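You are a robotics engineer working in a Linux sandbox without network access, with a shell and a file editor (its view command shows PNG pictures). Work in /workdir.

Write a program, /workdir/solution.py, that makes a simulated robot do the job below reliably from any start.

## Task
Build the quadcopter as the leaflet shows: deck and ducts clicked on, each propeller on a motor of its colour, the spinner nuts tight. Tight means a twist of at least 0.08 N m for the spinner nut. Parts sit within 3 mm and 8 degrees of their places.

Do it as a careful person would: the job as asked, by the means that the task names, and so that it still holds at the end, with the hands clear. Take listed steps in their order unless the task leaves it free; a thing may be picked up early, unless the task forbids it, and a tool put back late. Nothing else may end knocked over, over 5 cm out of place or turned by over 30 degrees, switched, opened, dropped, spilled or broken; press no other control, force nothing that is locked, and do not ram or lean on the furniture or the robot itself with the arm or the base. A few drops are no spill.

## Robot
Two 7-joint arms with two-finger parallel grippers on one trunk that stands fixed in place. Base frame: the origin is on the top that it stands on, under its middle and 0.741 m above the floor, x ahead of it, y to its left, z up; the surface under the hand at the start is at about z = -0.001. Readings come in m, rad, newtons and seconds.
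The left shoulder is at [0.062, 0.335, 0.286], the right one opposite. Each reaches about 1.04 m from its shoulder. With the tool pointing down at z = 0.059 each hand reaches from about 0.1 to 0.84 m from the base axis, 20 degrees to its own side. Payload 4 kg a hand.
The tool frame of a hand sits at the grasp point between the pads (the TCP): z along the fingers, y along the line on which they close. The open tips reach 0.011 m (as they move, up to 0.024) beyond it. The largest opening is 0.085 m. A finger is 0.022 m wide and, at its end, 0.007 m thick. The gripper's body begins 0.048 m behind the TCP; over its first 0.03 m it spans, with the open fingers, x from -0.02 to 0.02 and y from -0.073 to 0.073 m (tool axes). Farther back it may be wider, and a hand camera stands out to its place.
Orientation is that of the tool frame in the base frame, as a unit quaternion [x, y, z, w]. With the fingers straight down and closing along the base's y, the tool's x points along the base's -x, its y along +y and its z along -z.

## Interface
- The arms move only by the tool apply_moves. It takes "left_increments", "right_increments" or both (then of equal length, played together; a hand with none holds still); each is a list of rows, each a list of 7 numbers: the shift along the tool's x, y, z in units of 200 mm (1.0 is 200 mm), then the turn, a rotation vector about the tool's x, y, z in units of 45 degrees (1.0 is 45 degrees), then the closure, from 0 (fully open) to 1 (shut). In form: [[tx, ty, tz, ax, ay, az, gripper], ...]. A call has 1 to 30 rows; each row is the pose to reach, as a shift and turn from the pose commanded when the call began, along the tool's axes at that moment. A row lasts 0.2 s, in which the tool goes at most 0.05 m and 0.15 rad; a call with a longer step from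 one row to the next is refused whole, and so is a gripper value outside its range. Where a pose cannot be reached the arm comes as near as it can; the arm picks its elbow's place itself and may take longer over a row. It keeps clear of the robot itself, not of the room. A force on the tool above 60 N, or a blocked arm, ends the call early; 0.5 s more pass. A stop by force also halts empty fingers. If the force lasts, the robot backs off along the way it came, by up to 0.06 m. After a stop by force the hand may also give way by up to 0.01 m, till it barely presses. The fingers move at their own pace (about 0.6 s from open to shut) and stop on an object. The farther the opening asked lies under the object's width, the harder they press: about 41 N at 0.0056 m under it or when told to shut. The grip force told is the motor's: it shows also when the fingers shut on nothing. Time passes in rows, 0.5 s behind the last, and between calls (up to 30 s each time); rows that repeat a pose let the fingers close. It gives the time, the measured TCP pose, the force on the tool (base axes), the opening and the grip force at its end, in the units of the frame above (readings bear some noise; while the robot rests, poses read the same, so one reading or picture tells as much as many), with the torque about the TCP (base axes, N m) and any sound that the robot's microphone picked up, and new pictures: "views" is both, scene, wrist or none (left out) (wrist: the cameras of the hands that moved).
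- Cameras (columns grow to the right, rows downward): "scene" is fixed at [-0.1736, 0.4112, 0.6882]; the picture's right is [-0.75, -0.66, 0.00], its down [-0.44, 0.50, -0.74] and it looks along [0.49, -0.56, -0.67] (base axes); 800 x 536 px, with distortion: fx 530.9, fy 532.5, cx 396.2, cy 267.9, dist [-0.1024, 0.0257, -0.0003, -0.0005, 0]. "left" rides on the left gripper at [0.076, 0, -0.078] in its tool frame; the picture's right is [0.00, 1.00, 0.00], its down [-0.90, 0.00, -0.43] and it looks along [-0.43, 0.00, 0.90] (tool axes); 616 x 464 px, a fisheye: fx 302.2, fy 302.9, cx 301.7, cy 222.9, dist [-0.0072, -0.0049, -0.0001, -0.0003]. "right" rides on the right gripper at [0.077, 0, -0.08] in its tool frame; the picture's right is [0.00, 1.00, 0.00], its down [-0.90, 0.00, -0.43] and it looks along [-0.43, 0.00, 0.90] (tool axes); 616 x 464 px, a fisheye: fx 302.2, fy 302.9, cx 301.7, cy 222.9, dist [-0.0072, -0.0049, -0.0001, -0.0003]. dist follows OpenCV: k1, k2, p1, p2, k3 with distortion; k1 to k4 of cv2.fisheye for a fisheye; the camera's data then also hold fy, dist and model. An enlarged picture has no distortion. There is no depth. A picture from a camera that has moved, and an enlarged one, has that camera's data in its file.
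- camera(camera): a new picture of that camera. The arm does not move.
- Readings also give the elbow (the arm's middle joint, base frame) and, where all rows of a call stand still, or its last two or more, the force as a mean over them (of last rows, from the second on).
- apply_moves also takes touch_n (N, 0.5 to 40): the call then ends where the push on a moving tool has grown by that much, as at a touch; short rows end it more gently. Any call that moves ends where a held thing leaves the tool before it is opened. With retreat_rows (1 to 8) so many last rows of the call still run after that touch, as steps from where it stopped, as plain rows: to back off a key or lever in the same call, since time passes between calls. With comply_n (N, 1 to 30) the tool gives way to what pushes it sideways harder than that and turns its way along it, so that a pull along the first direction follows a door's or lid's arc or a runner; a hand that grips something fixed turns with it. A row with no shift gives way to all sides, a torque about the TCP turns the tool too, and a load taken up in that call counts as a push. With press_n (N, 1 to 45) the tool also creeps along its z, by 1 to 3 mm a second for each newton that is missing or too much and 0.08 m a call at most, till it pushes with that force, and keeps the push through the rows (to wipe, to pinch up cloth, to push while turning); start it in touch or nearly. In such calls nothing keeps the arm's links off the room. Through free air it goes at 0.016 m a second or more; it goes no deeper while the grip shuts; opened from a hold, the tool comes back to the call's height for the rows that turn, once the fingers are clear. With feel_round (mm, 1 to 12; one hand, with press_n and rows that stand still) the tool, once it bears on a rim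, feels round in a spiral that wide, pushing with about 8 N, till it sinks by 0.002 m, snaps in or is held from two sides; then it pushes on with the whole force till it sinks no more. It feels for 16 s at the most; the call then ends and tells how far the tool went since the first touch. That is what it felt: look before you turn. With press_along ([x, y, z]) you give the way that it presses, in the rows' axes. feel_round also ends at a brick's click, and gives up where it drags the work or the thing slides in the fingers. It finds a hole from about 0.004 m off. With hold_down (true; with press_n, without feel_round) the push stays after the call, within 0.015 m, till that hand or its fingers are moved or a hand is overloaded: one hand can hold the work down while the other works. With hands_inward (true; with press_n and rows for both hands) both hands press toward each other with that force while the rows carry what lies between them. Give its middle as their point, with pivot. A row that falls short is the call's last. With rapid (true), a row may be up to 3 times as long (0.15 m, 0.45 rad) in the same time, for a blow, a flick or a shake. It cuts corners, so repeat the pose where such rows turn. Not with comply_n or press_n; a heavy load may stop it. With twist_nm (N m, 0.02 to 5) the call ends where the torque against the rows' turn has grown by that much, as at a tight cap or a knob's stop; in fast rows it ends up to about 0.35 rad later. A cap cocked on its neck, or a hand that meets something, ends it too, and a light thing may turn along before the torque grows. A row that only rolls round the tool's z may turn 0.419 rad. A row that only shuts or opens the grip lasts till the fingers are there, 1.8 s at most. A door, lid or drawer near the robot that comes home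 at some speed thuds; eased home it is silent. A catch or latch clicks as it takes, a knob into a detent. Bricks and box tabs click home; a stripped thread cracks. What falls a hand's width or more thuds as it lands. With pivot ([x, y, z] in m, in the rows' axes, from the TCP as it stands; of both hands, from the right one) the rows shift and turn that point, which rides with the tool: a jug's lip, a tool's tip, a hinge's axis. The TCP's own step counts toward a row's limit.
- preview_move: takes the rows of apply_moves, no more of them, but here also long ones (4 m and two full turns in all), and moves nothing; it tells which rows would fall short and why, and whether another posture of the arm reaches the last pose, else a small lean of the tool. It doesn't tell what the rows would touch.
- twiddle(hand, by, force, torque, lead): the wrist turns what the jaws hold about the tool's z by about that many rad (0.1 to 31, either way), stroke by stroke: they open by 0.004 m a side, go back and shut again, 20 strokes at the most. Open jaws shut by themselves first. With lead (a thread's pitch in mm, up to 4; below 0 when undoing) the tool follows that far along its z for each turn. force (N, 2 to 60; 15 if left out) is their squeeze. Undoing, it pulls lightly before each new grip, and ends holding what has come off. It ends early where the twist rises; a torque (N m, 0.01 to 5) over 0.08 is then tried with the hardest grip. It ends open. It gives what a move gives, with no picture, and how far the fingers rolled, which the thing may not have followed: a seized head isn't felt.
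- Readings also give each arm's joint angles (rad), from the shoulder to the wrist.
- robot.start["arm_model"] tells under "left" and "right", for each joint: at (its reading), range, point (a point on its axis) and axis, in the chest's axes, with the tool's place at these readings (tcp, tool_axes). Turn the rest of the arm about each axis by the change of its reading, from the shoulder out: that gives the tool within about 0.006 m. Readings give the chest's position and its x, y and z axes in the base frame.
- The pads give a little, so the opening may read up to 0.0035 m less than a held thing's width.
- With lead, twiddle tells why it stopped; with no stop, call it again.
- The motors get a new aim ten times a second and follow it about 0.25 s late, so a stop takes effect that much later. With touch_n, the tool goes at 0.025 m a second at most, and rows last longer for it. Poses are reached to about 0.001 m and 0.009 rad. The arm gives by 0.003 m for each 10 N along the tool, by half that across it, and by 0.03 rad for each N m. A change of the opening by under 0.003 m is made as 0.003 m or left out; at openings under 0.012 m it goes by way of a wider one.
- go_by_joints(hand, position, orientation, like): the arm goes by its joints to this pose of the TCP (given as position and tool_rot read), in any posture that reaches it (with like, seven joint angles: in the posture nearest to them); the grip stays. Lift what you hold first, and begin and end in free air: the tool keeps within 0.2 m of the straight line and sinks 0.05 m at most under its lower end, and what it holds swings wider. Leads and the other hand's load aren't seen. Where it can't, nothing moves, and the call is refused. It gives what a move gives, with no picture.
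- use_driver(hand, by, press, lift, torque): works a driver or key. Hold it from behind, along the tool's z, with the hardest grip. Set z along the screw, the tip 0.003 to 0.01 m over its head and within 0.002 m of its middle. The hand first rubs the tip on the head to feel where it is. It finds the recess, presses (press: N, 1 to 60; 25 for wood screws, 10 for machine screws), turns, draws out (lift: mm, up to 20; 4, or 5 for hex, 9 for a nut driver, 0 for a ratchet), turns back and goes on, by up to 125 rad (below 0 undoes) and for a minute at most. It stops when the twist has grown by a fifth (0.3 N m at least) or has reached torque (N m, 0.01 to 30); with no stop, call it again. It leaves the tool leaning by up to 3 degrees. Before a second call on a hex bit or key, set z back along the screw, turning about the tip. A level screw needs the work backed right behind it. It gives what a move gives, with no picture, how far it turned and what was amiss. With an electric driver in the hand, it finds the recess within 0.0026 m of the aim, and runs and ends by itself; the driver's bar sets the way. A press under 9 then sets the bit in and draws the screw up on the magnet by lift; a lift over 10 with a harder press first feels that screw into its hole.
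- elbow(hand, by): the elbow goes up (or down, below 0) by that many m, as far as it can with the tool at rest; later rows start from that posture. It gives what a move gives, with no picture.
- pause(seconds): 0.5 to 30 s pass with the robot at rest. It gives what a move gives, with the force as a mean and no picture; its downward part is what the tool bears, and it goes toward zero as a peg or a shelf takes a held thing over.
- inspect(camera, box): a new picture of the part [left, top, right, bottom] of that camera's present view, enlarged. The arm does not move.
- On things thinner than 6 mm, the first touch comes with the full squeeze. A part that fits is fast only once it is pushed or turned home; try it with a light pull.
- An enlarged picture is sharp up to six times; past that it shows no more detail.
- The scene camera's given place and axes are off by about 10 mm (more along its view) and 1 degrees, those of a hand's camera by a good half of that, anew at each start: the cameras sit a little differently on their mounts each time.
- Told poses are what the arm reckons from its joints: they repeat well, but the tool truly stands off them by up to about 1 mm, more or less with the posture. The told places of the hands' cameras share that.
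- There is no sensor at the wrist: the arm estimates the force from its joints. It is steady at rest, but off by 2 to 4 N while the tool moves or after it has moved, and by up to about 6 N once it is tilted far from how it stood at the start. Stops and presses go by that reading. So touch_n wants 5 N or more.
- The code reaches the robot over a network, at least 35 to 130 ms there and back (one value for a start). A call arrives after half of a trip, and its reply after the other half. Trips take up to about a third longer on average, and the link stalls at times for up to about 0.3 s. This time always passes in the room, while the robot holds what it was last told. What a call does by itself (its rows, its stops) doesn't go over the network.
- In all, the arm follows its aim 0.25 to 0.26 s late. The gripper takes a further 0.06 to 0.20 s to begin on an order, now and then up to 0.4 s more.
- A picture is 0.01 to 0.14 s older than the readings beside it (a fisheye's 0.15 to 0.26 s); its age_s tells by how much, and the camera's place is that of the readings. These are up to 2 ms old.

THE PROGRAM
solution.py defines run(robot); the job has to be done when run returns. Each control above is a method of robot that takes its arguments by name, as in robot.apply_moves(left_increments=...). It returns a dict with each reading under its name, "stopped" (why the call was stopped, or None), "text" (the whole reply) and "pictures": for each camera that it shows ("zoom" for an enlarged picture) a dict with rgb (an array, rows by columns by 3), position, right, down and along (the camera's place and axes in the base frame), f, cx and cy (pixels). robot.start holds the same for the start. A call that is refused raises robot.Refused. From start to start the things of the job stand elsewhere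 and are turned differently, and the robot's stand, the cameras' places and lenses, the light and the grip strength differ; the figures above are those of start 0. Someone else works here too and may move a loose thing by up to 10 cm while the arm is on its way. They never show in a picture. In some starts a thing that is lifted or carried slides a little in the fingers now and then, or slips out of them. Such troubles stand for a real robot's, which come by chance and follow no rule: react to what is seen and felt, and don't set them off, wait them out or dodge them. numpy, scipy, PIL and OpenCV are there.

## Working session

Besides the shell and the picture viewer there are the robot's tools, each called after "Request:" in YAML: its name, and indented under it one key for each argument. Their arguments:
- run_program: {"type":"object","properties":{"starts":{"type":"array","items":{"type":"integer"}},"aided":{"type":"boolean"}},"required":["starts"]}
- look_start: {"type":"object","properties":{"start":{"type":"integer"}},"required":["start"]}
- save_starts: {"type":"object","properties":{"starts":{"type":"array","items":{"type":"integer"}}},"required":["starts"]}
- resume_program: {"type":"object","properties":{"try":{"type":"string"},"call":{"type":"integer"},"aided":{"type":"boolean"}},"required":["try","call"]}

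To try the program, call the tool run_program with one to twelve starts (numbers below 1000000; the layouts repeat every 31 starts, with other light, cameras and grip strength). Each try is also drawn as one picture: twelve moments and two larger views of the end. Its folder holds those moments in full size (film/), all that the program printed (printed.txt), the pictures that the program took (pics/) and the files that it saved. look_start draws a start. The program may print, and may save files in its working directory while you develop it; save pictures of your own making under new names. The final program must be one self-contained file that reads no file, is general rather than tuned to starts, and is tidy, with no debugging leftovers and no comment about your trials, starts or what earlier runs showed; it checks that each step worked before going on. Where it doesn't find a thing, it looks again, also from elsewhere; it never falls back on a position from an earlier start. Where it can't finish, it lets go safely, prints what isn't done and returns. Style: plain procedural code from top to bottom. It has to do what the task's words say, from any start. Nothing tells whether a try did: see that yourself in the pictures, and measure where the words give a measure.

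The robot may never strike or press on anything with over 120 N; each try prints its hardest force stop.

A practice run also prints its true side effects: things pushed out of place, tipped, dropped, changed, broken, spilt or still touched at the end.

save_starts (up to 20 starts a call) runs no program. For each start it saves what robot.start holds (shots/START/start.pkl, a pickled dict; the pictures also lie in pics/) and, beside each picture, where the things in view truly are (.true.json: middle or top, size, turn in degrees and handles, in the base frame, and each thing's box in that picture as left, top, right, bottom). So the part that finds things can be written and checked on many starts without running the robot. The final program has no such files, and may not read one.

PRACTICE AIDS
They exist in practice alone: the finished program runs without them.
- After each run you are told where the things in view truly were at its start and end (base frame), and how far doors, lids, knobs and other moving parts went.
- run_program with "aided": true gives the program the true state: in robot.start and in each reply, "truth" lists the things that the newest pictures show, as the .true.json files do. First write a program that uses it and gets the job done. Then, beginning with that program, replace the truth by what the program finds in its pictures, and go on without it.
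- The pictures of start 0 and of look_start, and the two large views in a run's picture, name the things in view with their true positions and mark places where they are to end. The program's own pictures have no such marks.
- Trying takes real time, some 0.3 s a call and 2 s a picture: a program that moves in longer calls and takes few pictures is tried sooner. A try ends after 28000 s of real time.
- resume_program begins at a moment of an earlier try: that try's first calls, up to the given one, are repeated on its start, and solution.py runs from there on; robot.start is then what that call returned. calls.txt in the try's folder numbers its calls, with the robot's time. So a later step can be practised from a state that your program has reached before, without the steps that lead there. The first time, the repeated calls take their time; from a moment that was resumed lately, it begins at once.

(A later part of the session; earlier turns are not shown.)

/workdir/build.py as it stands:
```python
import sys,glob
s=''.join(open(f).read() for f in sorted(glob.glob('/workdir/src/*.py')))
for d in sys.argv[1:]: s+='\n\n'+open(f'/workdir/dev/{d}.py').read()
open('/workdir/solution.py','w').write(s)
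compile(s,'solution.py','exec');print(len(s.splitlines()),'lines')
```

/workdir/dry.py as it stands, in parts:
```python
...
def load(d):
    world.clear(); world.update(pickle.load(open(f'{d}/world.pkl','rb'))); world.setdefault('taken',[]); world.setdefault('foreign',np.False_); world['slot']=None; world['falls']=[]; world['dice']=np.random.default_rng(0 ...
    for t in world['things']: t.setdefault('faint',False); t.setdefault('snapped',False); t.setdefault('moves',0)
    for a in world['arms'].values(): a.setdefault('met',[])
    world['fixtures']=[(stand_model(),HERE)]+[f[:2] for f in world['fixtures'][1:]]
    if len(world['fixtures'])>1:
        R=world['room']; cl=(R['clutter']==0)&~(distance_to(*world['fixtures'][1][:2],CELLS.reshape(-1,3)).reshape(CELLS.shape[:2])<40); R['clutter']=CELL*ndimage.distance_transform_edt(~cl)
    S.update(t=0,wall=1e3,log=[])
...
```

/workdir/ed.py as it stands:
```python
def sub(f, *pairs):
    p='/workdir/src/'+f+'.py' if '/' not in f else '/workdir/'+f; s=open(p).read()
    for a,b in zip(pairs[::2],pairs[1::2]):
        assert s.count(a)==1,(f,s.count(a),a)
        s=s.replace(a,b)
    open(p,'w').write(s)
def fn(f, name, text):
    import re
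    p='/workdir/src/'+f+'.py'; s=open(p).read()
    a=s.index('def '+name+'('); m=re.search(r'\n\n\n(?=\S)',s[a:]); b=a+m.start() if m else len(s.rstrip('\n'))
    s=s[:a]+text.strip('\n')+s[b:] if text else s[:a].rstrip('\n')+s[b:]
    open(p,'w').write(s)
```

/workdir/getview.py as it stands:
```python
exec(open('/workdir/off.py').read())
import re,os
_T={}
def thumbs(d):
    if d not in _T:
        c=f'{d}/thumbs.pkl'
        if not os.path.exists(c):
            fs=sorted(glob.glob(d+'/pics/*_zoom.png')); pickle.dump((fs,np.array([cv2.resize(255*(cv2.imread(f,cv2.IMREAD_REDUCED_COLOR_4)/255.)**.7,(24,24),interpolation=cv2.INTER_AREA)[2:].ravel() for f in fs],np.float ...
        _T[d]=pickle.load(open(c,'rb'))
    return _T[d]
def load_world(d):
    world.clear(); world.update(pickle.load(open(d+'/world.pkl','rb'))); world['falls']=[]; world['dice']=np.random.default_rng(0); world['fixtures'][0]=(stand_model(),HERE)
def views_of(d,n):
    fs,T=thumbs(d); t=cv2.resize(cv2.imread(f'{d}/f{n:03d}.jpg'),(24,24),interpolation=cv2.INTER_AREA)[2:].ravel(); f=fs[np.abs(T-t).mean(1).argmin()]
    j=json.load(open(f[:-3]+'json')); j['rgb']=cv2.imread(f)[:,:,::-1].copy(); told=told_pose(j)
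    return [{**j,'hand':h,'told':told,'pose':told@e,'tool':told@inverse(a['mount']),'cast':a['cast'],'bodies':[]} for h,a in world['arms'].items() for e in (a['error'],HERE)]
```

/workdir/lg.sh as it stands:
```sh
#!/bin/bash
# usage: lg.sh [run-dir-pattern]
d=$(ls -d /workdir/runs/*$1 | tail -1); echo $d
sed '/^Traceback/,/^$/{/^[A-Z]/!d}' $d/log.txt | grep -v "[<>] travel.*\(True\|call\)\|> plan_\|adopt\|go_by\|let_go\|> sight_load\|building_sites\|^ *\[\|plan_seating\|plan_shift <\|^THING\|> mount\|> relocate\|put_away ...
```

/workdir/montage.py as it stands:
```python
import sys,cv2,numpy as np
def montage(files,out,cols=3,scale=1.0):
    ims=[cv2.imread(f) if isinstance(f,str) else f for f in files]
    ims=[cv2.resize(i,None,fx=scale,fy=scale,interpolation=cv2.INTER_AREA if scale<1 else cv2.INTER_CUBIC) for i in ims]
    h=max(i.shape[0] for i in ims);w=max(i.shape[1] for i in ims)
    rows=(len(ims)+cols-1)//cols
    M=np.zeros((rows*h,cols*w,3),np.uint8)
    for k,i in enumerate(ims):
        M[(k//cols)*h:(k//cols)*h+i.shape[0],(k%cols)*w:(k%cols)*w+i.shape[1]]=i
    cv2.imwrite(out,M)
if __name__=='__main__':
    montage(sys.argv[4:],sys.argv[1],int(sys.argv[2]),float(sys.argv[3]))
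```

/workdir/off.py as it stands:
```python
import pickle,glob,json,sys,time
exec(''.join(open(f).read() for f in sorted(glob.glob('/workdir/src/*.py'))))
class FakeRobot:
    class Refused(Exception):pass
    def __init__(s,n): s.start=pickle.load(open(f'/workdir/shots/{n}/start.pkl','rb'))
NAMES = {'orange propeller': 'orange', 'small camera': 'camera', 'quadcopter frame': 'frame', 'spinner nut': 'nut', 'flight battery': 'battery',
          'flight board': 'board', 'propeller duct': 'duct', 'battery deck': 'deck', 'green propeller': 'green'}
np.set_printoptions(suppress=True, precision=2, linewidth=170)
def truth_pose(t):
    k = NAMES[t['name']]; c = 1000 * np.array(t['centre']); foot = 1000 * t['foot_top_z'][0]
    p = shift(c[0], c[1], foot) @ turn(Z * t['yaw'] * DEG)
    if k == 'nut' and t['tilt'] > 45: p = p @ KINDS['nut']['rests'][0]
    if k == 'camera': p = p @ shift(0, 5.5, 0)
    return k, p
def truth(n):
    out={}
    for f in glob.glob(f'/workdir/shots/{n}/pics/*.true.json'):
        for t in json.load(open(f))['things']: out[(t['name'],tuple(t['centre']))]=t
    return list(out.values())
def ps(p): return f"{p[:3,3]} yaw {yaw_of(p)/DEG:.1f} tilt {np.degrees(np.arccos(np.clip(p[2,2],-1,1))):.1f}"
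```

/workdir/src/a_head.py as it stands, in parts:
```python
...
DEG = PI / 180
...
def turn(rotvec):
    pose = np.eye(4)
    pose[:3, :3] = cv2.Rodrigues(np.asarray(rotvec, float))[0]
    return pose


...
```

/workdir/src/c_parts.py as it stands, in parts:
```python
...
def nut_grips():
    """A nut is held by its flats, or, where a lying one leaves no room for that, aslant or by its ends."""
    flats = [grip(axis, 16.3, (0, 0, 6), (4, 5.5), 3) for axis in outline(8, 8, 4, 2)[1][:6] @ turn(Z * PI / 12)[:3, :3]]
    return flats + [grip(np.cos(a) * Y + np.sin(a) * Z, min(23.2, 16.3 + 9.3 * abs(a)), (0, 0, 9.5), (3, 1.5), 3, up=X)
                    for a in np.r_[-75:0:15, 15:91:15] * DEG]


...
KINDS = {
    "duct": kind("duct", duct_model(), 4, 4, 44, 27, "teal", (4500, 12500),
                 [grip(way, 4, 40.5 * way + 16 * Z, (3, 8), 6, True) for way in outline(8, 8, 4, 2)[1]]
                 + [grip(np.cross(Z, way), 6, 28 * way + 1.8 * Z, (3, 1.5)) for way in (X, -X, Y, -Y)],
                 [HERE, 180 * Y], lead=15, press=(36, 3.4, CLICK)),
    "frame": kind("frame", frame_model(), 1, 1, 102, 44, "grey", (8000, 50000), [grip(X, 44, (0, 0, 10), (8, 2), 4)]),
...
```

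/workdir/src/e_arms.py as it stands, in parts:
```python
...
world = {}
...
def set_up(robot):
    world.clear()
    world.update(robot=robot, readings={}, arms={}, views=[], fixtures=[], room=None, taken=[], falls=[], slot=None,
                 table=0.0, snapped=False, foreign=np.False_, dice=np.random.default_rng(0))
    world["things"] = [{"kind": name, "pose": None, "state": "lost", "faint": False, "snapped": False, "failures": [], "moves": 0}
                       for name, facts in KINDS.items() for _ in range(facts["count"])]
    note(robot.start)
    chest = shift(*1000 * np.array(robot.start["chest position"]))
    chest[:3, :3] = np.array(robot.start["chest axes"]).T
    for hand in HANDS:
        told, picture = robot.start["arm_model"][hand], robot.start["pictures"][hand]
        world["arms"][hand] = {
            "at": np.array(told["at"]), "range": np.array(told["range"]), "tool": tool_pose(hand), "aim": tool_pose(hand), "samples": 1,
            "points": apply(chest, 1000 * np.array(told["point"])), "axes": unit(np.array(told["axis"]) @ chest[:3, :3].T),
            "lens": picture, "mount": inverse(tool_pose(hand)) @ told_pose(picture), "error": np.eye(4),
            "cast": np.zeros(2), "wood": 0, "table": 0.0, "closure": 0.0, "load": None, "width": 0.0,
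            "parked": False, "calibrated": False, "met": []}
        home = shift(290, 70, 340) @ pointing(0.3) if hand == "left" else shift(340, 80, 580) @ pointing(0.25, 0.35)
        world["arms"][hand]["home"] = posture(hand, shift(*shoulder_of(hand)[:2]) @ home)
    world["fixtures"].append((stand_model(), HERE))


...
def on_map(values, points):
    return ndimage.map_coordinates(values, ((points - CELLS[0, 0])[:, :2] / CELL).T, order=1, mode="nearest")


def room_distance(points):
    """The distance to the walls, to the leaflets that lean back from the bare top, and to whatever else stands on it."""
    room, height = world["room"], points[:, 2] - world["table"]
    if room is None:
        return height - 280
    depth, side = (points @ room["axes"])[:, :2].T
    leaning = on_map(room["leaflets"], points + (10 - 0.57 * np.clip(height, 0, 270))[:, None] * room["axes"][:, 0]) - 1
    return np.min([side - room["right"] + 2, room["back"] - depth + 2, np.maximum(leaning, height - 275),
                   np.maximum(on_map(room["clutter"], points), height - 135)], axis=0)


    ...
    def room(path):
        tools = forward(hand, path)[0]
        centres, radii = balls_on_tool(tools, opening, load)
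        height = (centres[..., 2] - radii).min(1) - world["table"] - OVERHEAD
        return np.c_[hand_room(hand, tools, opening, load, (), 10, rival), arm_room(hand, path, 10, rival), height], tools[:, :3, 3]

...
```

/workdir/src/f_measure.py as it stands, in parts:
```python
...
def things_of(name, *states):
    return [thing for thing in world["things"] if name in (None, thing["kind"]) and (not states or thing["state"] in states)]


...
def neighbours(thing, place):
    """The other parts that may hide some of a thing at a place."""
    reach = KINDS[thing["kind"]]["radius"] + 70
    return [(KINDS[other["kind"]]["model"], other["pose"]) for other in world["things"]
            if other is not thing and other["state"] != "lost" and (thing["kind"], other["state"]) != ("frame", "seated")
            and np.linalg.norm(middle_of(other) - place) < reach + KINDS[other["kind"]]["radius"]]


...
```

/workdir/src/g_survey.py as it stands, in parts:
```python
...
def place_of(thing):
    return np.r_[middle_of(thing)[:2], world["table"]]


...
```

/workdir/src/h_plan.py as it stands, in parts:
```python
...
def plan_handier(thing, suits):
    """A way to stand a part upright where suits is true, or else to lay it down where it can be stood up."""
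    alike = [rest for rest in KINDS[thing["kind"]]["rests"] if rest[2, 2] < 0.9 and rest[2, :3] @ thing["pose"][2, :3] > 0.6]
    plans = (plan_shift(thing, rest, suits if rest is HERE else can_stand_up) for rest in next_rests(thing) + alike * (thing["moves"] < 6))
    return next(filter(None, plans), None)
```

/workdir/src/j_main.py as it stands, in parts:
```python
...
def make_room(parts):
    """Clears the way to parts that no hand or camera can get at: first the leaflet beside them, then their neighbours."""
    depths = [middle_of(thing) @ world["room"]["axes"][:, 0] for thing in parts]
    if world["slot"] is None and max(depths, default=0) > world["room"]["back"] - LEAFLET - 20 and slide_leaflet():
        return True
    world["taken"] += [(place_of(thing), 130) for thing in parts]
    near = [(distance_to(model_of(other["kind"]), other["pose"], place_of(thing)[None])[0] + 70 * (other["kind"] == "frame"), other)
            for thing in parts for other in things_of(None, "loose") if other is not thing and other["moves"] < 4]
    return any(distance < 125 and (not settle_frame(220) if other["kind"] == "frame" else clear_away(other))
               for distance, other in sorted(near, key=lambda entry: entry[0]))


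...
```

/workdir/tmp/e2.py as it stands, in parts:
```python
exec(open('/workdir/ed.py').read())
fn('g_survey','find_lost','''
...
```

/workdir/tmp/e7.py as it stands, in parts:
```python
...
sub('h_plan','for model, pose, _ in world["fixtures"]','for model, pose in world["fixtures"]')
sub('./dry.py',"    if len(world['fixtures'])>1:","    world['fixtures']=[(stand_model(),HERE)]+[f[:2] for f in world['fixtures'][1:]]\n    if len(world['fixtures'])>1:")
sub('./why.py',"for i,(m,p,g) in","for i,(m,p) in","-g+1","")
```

View /workdir/runs/035_start50/film.png

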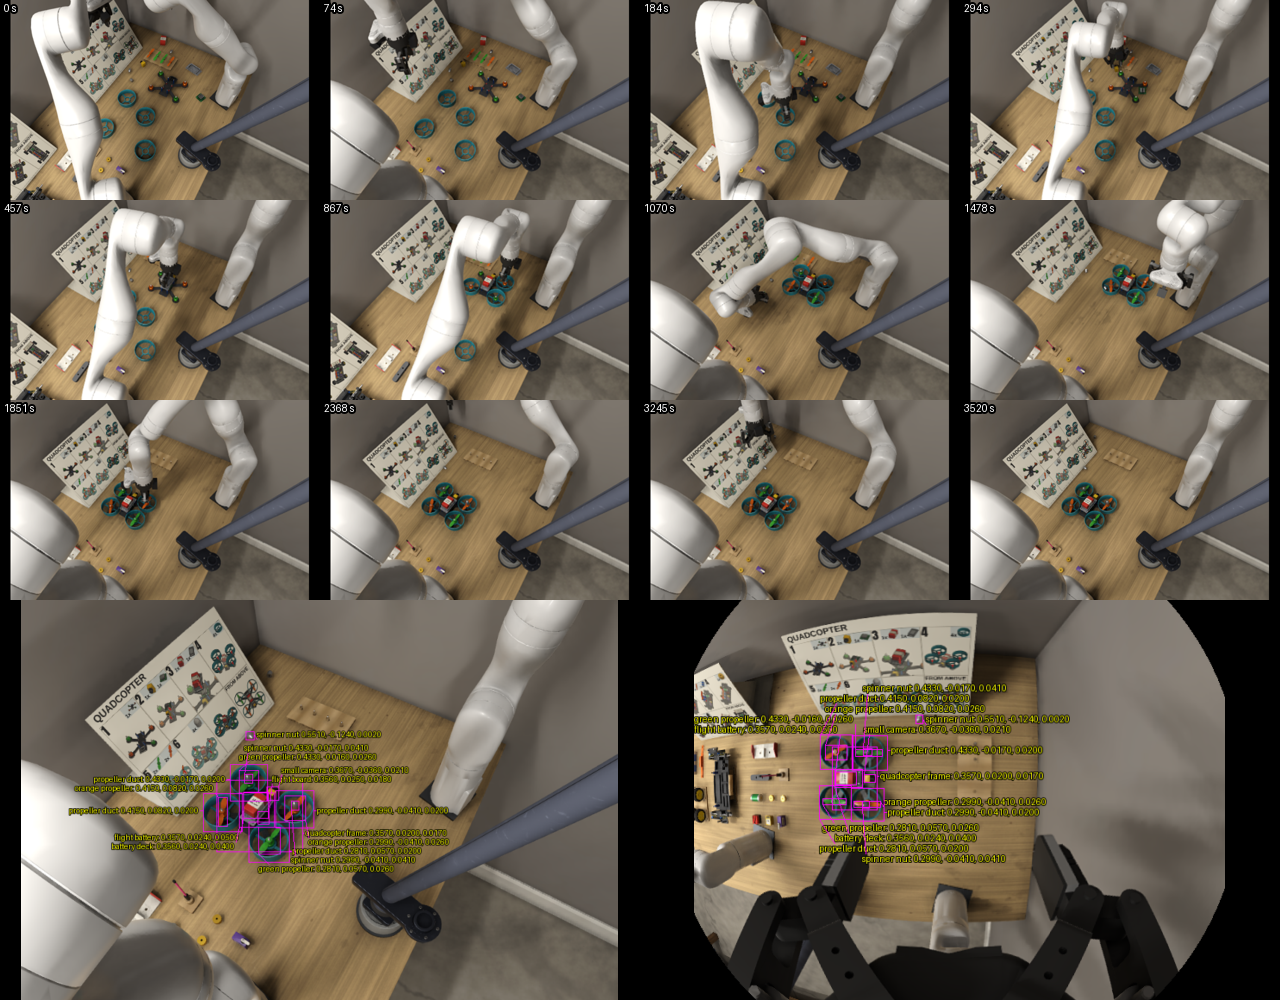

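```bash
cd /workdir; bash lg.sh 035_start50 | grep -A9 "take_hold <nut loose \[ 5[3-5]" | cut -c1-260; grep "fit \(2[3-6]\) " runs/035_start50/log.txt; python3 montage.py tmp/m1.png 4 0.6 runs/035_start50/f0{25,26,34,35,37,76,79,91}.jpg
```

```text
 > take_hold <nut loose [ 538.45 -120.64 6.78] yaw 128.4 tilt 117.0> <plan left w21.16946861306418 o29.16946861306418 cost 9.52 hold [-24.43 1.73 12.49] yaw -139.1 tilt 115.7 target [431.56 -20.59 2.36] yaw 98.4 tilt 90.0> [call 818 t 1524.6]
 SWING right delta [-0.39 -0.27 -0.03 -0.94 -0.01 0.87 0.01] max 0.94 time 7.9 joint err 0.105 pose err [0.34 0.01]
 fit 33 nut e0.76 c0.97 ok [ 537.62 -121.46 7.05] yaw 128.6 tilt 117.0 moved [-0.83 -0.82 0.01]
 fit 34 nut e0.84 c0.97 ok [ 537.57 -121.5 7.13] yaw 128.6 tilt 117.0 moved [-0.05 -0.04 0.08]
 #827 {'touch_n': 7} pos [ 522.5 -104.9 23.6] F [-2.1, 1.7, 1.9] open 0.0289 0.1 []
 < take_hold False (15.3s)
< relocate False (15.3s)
==== ADVANCE ['nut', 'nut', 'nut', 'nut'] call 830
< plan_shift None (0.1s)
< plan_shift None (2.1s)
--
 > take_hold <nut loose [ 537.58 -121.4 7.06] yaw 128.9 tilt 116.9> <plan left w21.16946861306418 o29.16946861306418 cost 4.76 hold [-22.83 2.93 4.43] yaw 40.9 tilt 64.3 target [439.98 -13.85 2.36] yaw 158.9 tilt 90.0> [call 830 t 1552.9]
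 fit 35 nut e0.83 c0.97 ok [ 550.63 -128.33 5.35] yaw 147.7 tilt 103.3 moved [-2.64 -6.89 10.86]
 < take_hold False (10.9s)
< relocate False (10.9s)
> make_room [{'kind': 'nut', 'pose': array([[ 0.46, -0.34, -0.82, 550.63],
 > slide_leaflet [call 835 t 1573.7]
 #842 {'touch_n': 8} pos [ 657.1 -249.2 134.1] F [3.9, -1.2, -0.2] open 0.0 36.1 []
 < slide_leaflet True (19.9s)
< make_room True (19.9s)
==== ADVANCE ['nut', 'nut', 'nut', 'nut'] call 845
--
 > take_hold <nut loose [ 550.63 -128.33 5.35] yaw 147.7 tilt 103.3> <plan left w23.2 o39.2 cost 9.16 hold [-24.14 -0.32 9.18] yaw -117.2 tilt 104.0 target [439.47 -5.02 2.36] yaw -152.3 tilt 90.0> [call 845 t 1602.0]
 fit 36 nut e0.79 c0.98 ok [ 551. -128.43 5.22] yaw 147.6 tilt 100.2 moved [ 0.37 -0.1 -0.13]
 fit 37 nut e0.81 c0.97 ok [ 550.98 -128.27 4.6 ] yaw 147.9 tilt 99.8 moved [-0.01 0.16 -0.62]
 #856 {'touch_n': 7} pos [ 533.4 -132.5 23.4] F [0.0, -0.9, 2.1] open 0.0384 0.0 []
 < take_hold False (27.8s)
< relocate False (27.8s)
==== ADVANCE ['nut', 'nut', 'nut', 'nut'] call 859
< plan_shift None (0.1s)
< plan_shift None (2.2s)
< plan_shift None (0.6s)
--
 > take_hold <nut loose [ 551.12 -128.88 4.37] yaw 147.9 tilt 99.6> <plan left w23.2 o39.2 cost 11.85 hold [-24.34 1.28 10.78] yaw -129.2 tilt 110.7 target [ 425.69 -145.4 2.36] yaw 177.9 tilt 90.0> [call 1014 t 2304.6]
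 SWING right delta [-0.56 -0.71 -0.11 -0.57 0.05 0.92 0.82] max 0.92 time 12.2 joint err 0.137 pose err [0.63 0.01]
 fit 76 nut e0.65 c0.98 ok [ 558.18 -133.31 3.48] yaw 127.2 tilt 92.7 moved [-0.88 -1.2 -0.89]
 fit 77 nut e0.75 c0.98 ok [ 558.8 -132.58 3.11] yaw 129.2 tilt 90.3 moved [ 0.63 0.73 -0.37]
 #1025 {'touch_n': 7} pos [ 540.3 -133.9 24.2] F [-3.7, 0.6, 4.0] open 0.0388 0.5 []
 < take_hold False (17.5s)
< relocate False (17.5s)
==== ADVANCE ['nut', 'nut'] call 1028
< plan_shift None (0.1s)
< plan_shift None (2.1s)
    fit 23 nut e0.16 c0.29 NO [ 537.77 -119.16    2.23] yaw 162.9 tilt 90.0 moved [ 0.23  1.61 -0.01]
    fit 24 nut e0.41 c0.64 NO [ 533.26 -109.53    6.79] yaw -80.5 tilt 117.0 moved [-1.09 -0.45 -0.01]
    fit 25 nut e0.79 c0.90 ok [ 530.53 -112.58   -6.62] yaw 71.6 tilt 21.2 moved [-0.31 -0.43 -3.22]
    fit 26 nut e0.94 c0.73 ok [ 532.86 -117.45   -9.17] yaw 133.8 tilt 10.1 moved [ 0.42 -0.22 -5.77]
```

View /workdir/tmp/m1.png

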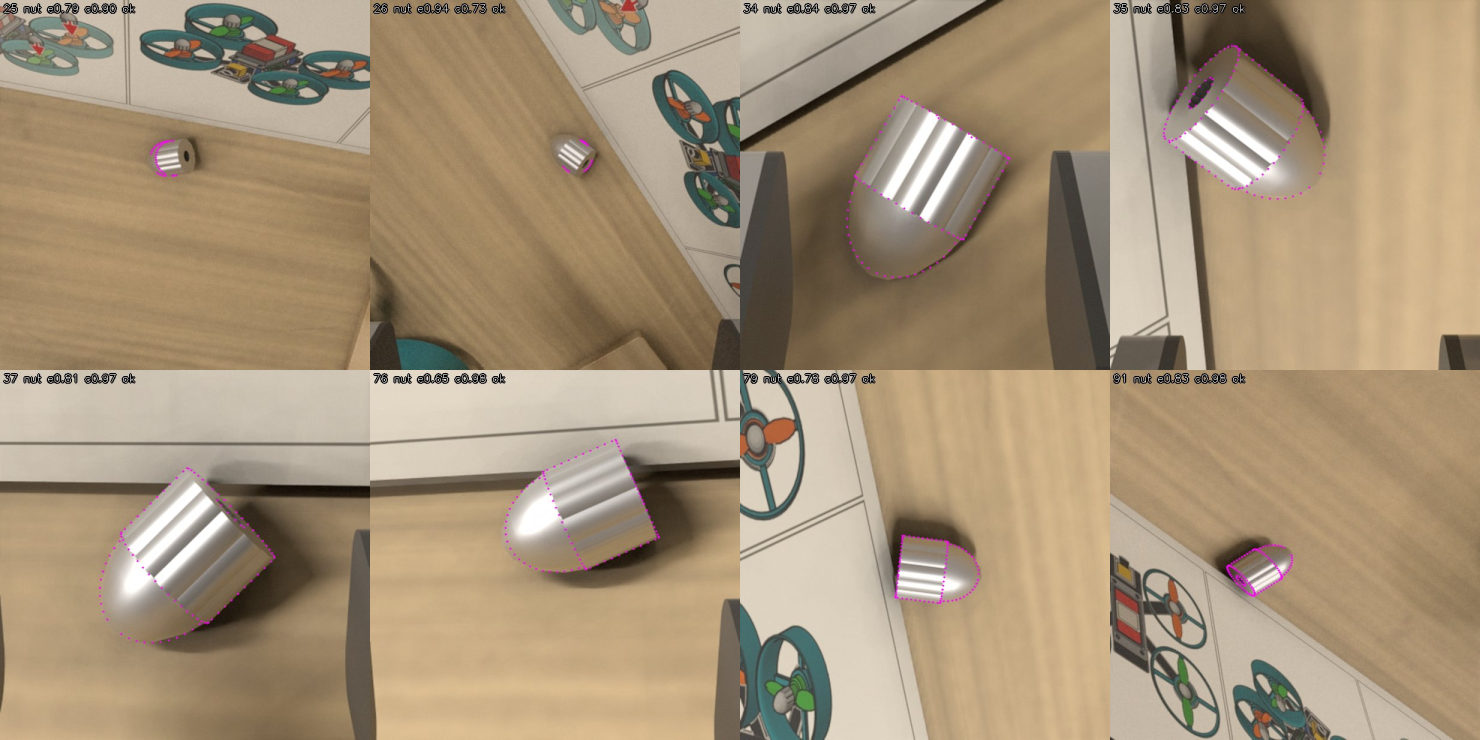

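```bash
cd /workdir && cat > tmp/c2.py <<'EOF'
exec(open('/workdir/getview.py').read())
load_world('runs/033_start50')
ax=world['room']['axes']; print(ax[:,0], world['table'])
p=np.array([562.4,-124.3,world['table']])
for h in (1,8,16,30): print(h,[round(float(room_distance((p+h*Z-b*ax[:,0])[None])[0]),1) for b in range(0,30,4)])
EOF
python3 tmp/c2.py; cat dry.py; cat dryall.sh; cat worlds.txt
```

```text
[0.97 0.22 0.  ] -5.794261771357293
1 [-1.0, -1.0, -1.0, -0.2, 3.3, 6.6, 9.9, 13.4]
8 [-1.0, -1.0, -0.2, 3.3, 6.6, 9.9, 13.4, 17.0]
16 [-1.0, 0.4, 3.8, 7.1, 10.4, 13.9, 17.4, 20.9]
30 [3.7, 7.0, 10.4, 13.9, 17.4, 20.9, 24.4, 27.9]
exec(open('/workdir/off.py').read())
V='-v' in sys.argv
def setj(hand,j):
    t=forward(hand,j)[0][0]; R=world['readings']
    R[hand+'_joint angles']=list(j); R[hand+'_position']=t[:3,3]/1000; R[hand+'_tool_rot']=Rotation.from_matrix(t[:3,:3]).as_quat()
    world['arms'][hand]['aim']=t
    c,r=arm_balls(hand,j,opening_of(hand)); d=(room_distance(c[0,:-12])-r[:-12])
    st=[]; f=sys._getframe()
    while f: st.append(f.f_code.co_name); f=f.f_back
    if 'slide_leaflet' not in st:
        S['wall']=min(S['wall'],d.min())
        if d.min()<0: print('   WALL %.0f'%d.min(),r[d.argmin()],c[0,d.argmin()].round(),st[2:6])
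def swing(hand,joints,pose=None):
    S['t']+=0.8+np.abs(joints-joints_of(hand)).max()/0.35; setj(hand,joints); return True
def send(hand,poses,**o):
    j=joints_of(hand); arm=world['arms'][hand]; S['t']+=0.6+0.2*len(poses)
    for pose in poses[::-3][::-1]:
        for _ in range(4):
            tool, points, axes = (v[0] for v in forward(hand, j))
            e = np.r_[(pose[:3, 3] - tool[:3, 3]) / 1000, rotvec_of(pose @ inverse(tool))]
            J = np.hstack([np.cross(axes, tool[:3, 3] - points) / 1000, axes]).T
            j=j+J.T@np.linalg.solve(J@J.T+1e-6*np.eye(6),e)
    world['readings'][hand+'_opening']=(arm['width']-1 if arm['load'] else 85.5*(1-arm['closure']))/1000
    setj(hand,j); world['snapped']=world['snapped'] or 'press_n' in o
    return {'stopped':None}
sight=still_there=lambda *a:True
sight_load=lambda *a:True
holding=lambda hand:bool(world['arms'][hand]['load'])
def tighten(hand): S['t']+=150; return True
def check_seat(hand,thing,seat): thing['pose']=things_of('frame')[0]['pose']@seat; return 0.
survey=lambda:None
def find_lost():
    for t in things_of(None,"lost"):
        if t["pose"] is not None: t["state"]="loose"
look_round=lambda t:None
def take_stock(hand):
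    S['log'].append('s:SLIDE'); R=world['room']; L=R['leaflets']==0; side=CELLS@R['axes'][:,1]
    R['leaflets']=ndimage.distance_transform_edt(~((L|ndimage.shift(L,SLIDE/CELL*R['axes'][:2,1],order=0))&(side>world['slot'])),(0.87*CELL,CELL))
def wrapf(n):
    f=globals()[n]
    def g(*a,**k):
        t=time.time(); src=ps(a[0]['pose']) if isinstance(a[0],dict) else ''; r=f(*a,**k)
        if n=='travel':
            if not r: pickle.dump((world,a),open('tmp/route_%s_%d.pkl'%(S['dir'].split('start')[-1],min(3,S['log'].count('!travel'))),'wb')); S['log'].append('!travel'); V and print('   travel FAILED',a[0],ps(a[1]))
        elif a[1] is not None:
            S['log'].append(('' if n=='mount' else n[0]+':')+a[0]['kind'][:4]+('~' if a[1]['slack'] else '.')+a[1]['hand'][0]+('' if r else '!'))
            V and print(n,a[0]['kind'],a[1]['hand'],src,'->',ps(a[1]['target']),'hold',ps(a[1]['tool']),r)
        return r
    globals()[n]=g
for n in ('mount','relocate','travel','shove'):
    if n in globals(): wrapf(n)
def load(d):
    world.clear(); world.update(pickle.load(open(f'{d}/world.pkl','rb'))); world.setdefault('taken',[]); world.setdefault('foreign',np.False_); world['slot']=None; world['falls']=[]; world['dice']=np.random.default_rng(0); S['dir']=d
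    for t in world['things']: t.setdefault('faint',False); t.setdefault('snapped',False); t.setdefault('moves',0)
    for a in world['arms'].values(): a.setdefault('met',[])
    world['fixtures']=[(stand_model(),HERE)]+[f[:2] for f in world['fixtures'][1:]]
    if len(world['fixtures'])>1:
        R=world['room']; cl=(R['clutter']==0)&~(distance_to(*world['fixtures'][1][:2],CELLS.reshape(-1,3)).reshape(CELLS.shape[:2])<40); R['clutter']=CELL*ndimage.distance_transform_edt(~cl)
    S.update(t=0,wall=1e3,log=[])
S={}
if __name__=='__main__':
  for d in [a for a in sys.argv[1:] if a[0]!='-']:
    load(d); t=time.time(); lost=[t_['kind'] for t_ in things_of(None,'lost')]
    missing=[]; idle=0
    for jobs in [list(s) for s in STEPS]:
        for _ in range(8+7*len(jobs)):
            n=len(S['log'])
            if jobs: advance(jobs)
            idle=idle+1 if len(S['log'])==n else 0
            if idle>=len(jobs) or sum('!' in l for l in S['log'][-8:])==8: break
        find_lost()
        if jobs: pickle.dump((world,jobs),open('tmp/stuck_%s_%s.pkl'%(d.split('start')[-1],jobs[0][0]),'wb'))
        missing+=[(j,[t_['pose'][:2,3].round().tolist() for t_ in things_of(j,'loose')]) for j in {j[0] for j in jobs}]
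    print(d[-8:],'LOST' if lost else '',lost or '','MISSING' if missing else 'ok',missing or '','cpu %d robot %d wall %.0f'%(time.time()-t,S['t'],S['wall']),' '.join(l for l in S['log'] if V or ':' in l and 'r:nut' not in l or '!' in l),'nut moves',sum('r:nut' in l for l in S['log']),flush=True)
export OMP_NUM_THREADS=1 OPENBLAS_NUM_THREADS=1; cd /workdir; cat worlds.txt | xargs -P2 -n1 timeout 400 python3 dry.py 2>&1
runs/024_start0
runs/024_start1
runs/025_start2
runs/024_start3
runs/024_start4
runs/017_start5
runs/025_start6
runs/017_start7
runs/025_start8
runs/025_start9
runs/020_start10
runs/020_start11
runs/020_start12
runs/025_start13
runs/025_start14
runs/020_start15
runs/020_start16
runs/020_start17
runs/020_start18
runs/025_start19
runs/025_start20
```

```bash
cd /workdir && cat > tmp/e3.py <<'EOF'
exec(open('/workdir/ed.py').read())
sub('e_arms','''    leaning = on_map(room["leaflets"], points + (10 - 0.57 * np.clip(height, 0, 270))[:, None] * room["axes"][:, 0]) - 1
''','''    ahead = 10 - world["leeway"] * (height < 35) - 0.57 * np.clip(height, 0, 270)
    leaning = on_map(room["leaflets"], points + ahead[:, None] * room["axes"][:, 0]) - 1
''','falls=[], slot=None,','falls=[], slot=None, leeway=0,')
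sub('j_main','''    """Clears the way to parts that no hand or camera can get at: first the leaflet beside them, then their neighbours."""
''','''    """Clears the way to parts that no hand or camera can get at.

    First the finger tips may go right up to the leaflet's foot, then the leaflet is slid aside, then the neighbours are moved.
    """
    if not world["leeway"] and any(on_map(world["room"]["leaflets"], place_of(thing)[None])[0] < 40 for thing in parts):
        world["leeway"] = 15
        return True
''')
sub('c_parts','(0, 0, 9.5), (3, 1.5), 3, up=X)','(0, 0, 9.5), (8, 1.5), 3, up=X)')
sub('./dry.py',"world['slot']=None;","world['slot']=None; world['leeway']=0;","survey=lambda:None","survey=lambda:None\nmeets_body=lambda *a:False","range(8+7*len(jobs))","range(12+8*len(jobs))","if idle>=len(jobs) or","if idle>len(jobs) or")
sub('./getview.py',"world['falls']=[];","world['falls']=[]; world['leeway']=0;")
EOF
python3 tmp/e3.py; cat > tmp/c2.py <<'EOF'
exec(open('/workdir/getview.py').read())
load_world('runs/033_start50'); st=pickle.load(open('runs/033_start50/state703.pkl','rb')); st.pop('jobs'); world.update(st)
t=things_of('nut','loose')[0]
for u in things_of('nut'): u['state']='lost'; u['pose']=None
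t['state']='loose'
for (x,y,yaw,r) in [(537.6,-121.5,128.6,2),(551,-128.3,147.9,0),(558.8,-132.6,129,0),(562.4,-124.3,175.6,0),(556,-132.6,103,0),(543,-128,13,0)]:
    rest=KINDS['nut']['rests'][r]; p=turn(Z*yaw*DEG)@rest; p[:3,3]=x,y,world['table']+rest[2,3]; t['pose']=p
    for lw in (0,15):
        world['leeway']=lw; pl=plan_handier(t,lambda m:True)
        print(x,y,yaw,lw,pl and (pl['hand'],round(pl['width'],1),round(pl['cost'],1),'grasp',ps(p@pl['tool']),'->',ps(pl['target'])))
EOF
python3 tmp/c2.py
```

```text
537.6 -121.5 128.6 0 ('right', np.float64(21.2), np.float64(6.2), 'grasp', '[ 526.81 -115.68   26.44] yaw 95.7 tilt 153.0', '->', '[426.1  -19.96   2.36] yaw 68.6 tilt 90.0')
537.6 -121.5 128.6 15 ('left', 16.3, np.float64(2.0), 'grasp', '[ 530.9  -113.11   22.45] yaw -51.4 tilt 163.0', '->', '[436.68 -18.36   2.36] yaw 128.6 tilt 90.0')
551 -128.3 147.9 0 ('right', 23.2, np.float64(7.9), 'grasp', '[ 533.89 -125.33   21.46] yaw 12.9 tilt 140.0', '->', '[439.06 -15.69   2.36] yaw 147.9 tilt 90.0')
551 -128.3 147.9 15 ('left', 16.3, np.float64(6.8), 'grasp', '[ 531.87 -116.3    17.5 ] yaw -32.1 tilt 120.0', '->', '[430.   -10.    -5.79] yaw 147.9 tilt 0.0')
558.8 -132.6 129 0 None
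558.8 -132.6 129 15 ('left', 23.2, np.float64(2.0), 'grasp', '[ 552.82 -125.22   22.37] yaw -171.0 tilt 180.0', '->', '[433.83  -0.01   2.36] yaw -111.0 tilt 90.0')
562.4 -124.3 175.6 0 None
562.4 -124.3 175.6 15 ('left', np.float64(18.7), np.float64(2.0), 'grasp', '[ 552.93 -123.57   24.97] yaw -169.4 tilt 180.0', '->', '[425.38  -0.35   2.36] yaw -64.4 tilt 90.0')
556 -132.6 103 0 None
556 -132.6 103 15 ('left', 23.2, np.float64(2.8), 'grasp', '[ 550.51 -124.12   21.6 ] yaw -167.0 tilt 170.0', '->', '[437.83  -2.7    2.36] yaw -137.0 tilt 90.0')
543 -128 13 0 ('left', 16.3, np.float64(11.3), 'grasp', '[ 537.44 -129.28   24.63] yaw 13.0 tilt 130.0', '->', '[427.59   0.43   2.36] yaw -77.0 tilt 90.0')
543 -128 13 15 ('left', 16.3, np.float64(1.1), 'grasp', '[ 548.85 -126.65   20.64] yaw -167.0 tilt 180.0', '->', '[437.3  -17.83   2.36] yaw 133.0 tilt 90.0')
```

```bash
cd /workdir && timeout 570 bash dryall.sh | cut -c1-250
```

```text
4_start0   ok  cpu 33 robot 1489 wall 8 r:deck.r nut moves 4
4_start1   ok  cpu 50 robot 1649 wall 8 r:boar.l s:SLIDE nut moves 7
5_start2   ok  cpu 48 robot 1514 wall 2 r:deck.l nut moves 7
4_start3   ok  cpu 38 robot 1512 wall 3 r:fram.r r:deck.l s:SLIDE nut moves 5
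4_start4   ok  cpu 44 robot 1534 wall 4 r:came.r r:duct.l nut moves 6
7_start5   ok  cpu 45 robot 1602 wall 3 r:fram.l r:came.l r:deck~r nut moves 6
5_start6   ok  cpu 36 robot 1525 wall 10 r:fram.l r:deck.r r:batt.l nut moves 4
5_start8   ok  cpu 35 robot 1474 wall 6 s:SLIDE nut moves 5
7_start7   ok  cpu 77 robot 1679 wall 5 r:fram.r r:boar.r r:deck.r r:gree.r r:duct.l s:SLIDE nut moves 7
5_start9   ok  cpu 45 robot 1545 wall 9 r:deck~r nut moves 6
_start10   ok  cpu 48 robot 1515 wall 1 r:deck.r nut moves 7
_start11   ok  cpu 48 robot 1672 wall 2 r:fram.l r:boar.r r:deck.r s:SLIDE nut moves 8
_start12   ok  cpu 59 robot 1740 wall 4 r:fram.r r:came.r r:duct.r r:gree~r r:oran~r r:gree~r nut moves 7
_start13   ok  cpu 49 robot 1533 wall 3 r:deck.l nut moves 7
_start14   ok  cpu 44 robot 1514 wall 2 r:deck.l nut moves 6
_start15   ok  cpu 41 robot 1492 wall 3  nut moves 7
_start16   ok  cpu 54 robot 1596 wall 6 r:fram.l r:came~r r:deck.r nut moves 6
_start17   ok  cpu 51 robot 1607 wall 4 r:fram.r r:came.r r:deck.r s:SLIDE nut moves 6
_start18   ok  cpu 41 robot 1468 wall 3 s:SLIDE nut moves 6
_start19   ok  cpu 53 robot 1534 wall 6 r:deck.r s:SLIDE nut moves 6
_start20   ok  cpu 50 robot 1559 wall 3 r:deck.l nut moves 6
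```

```bash
cd /workdir && python3 build.py dbg && cp -r src src_bak10
```

```text
2452 lines
```

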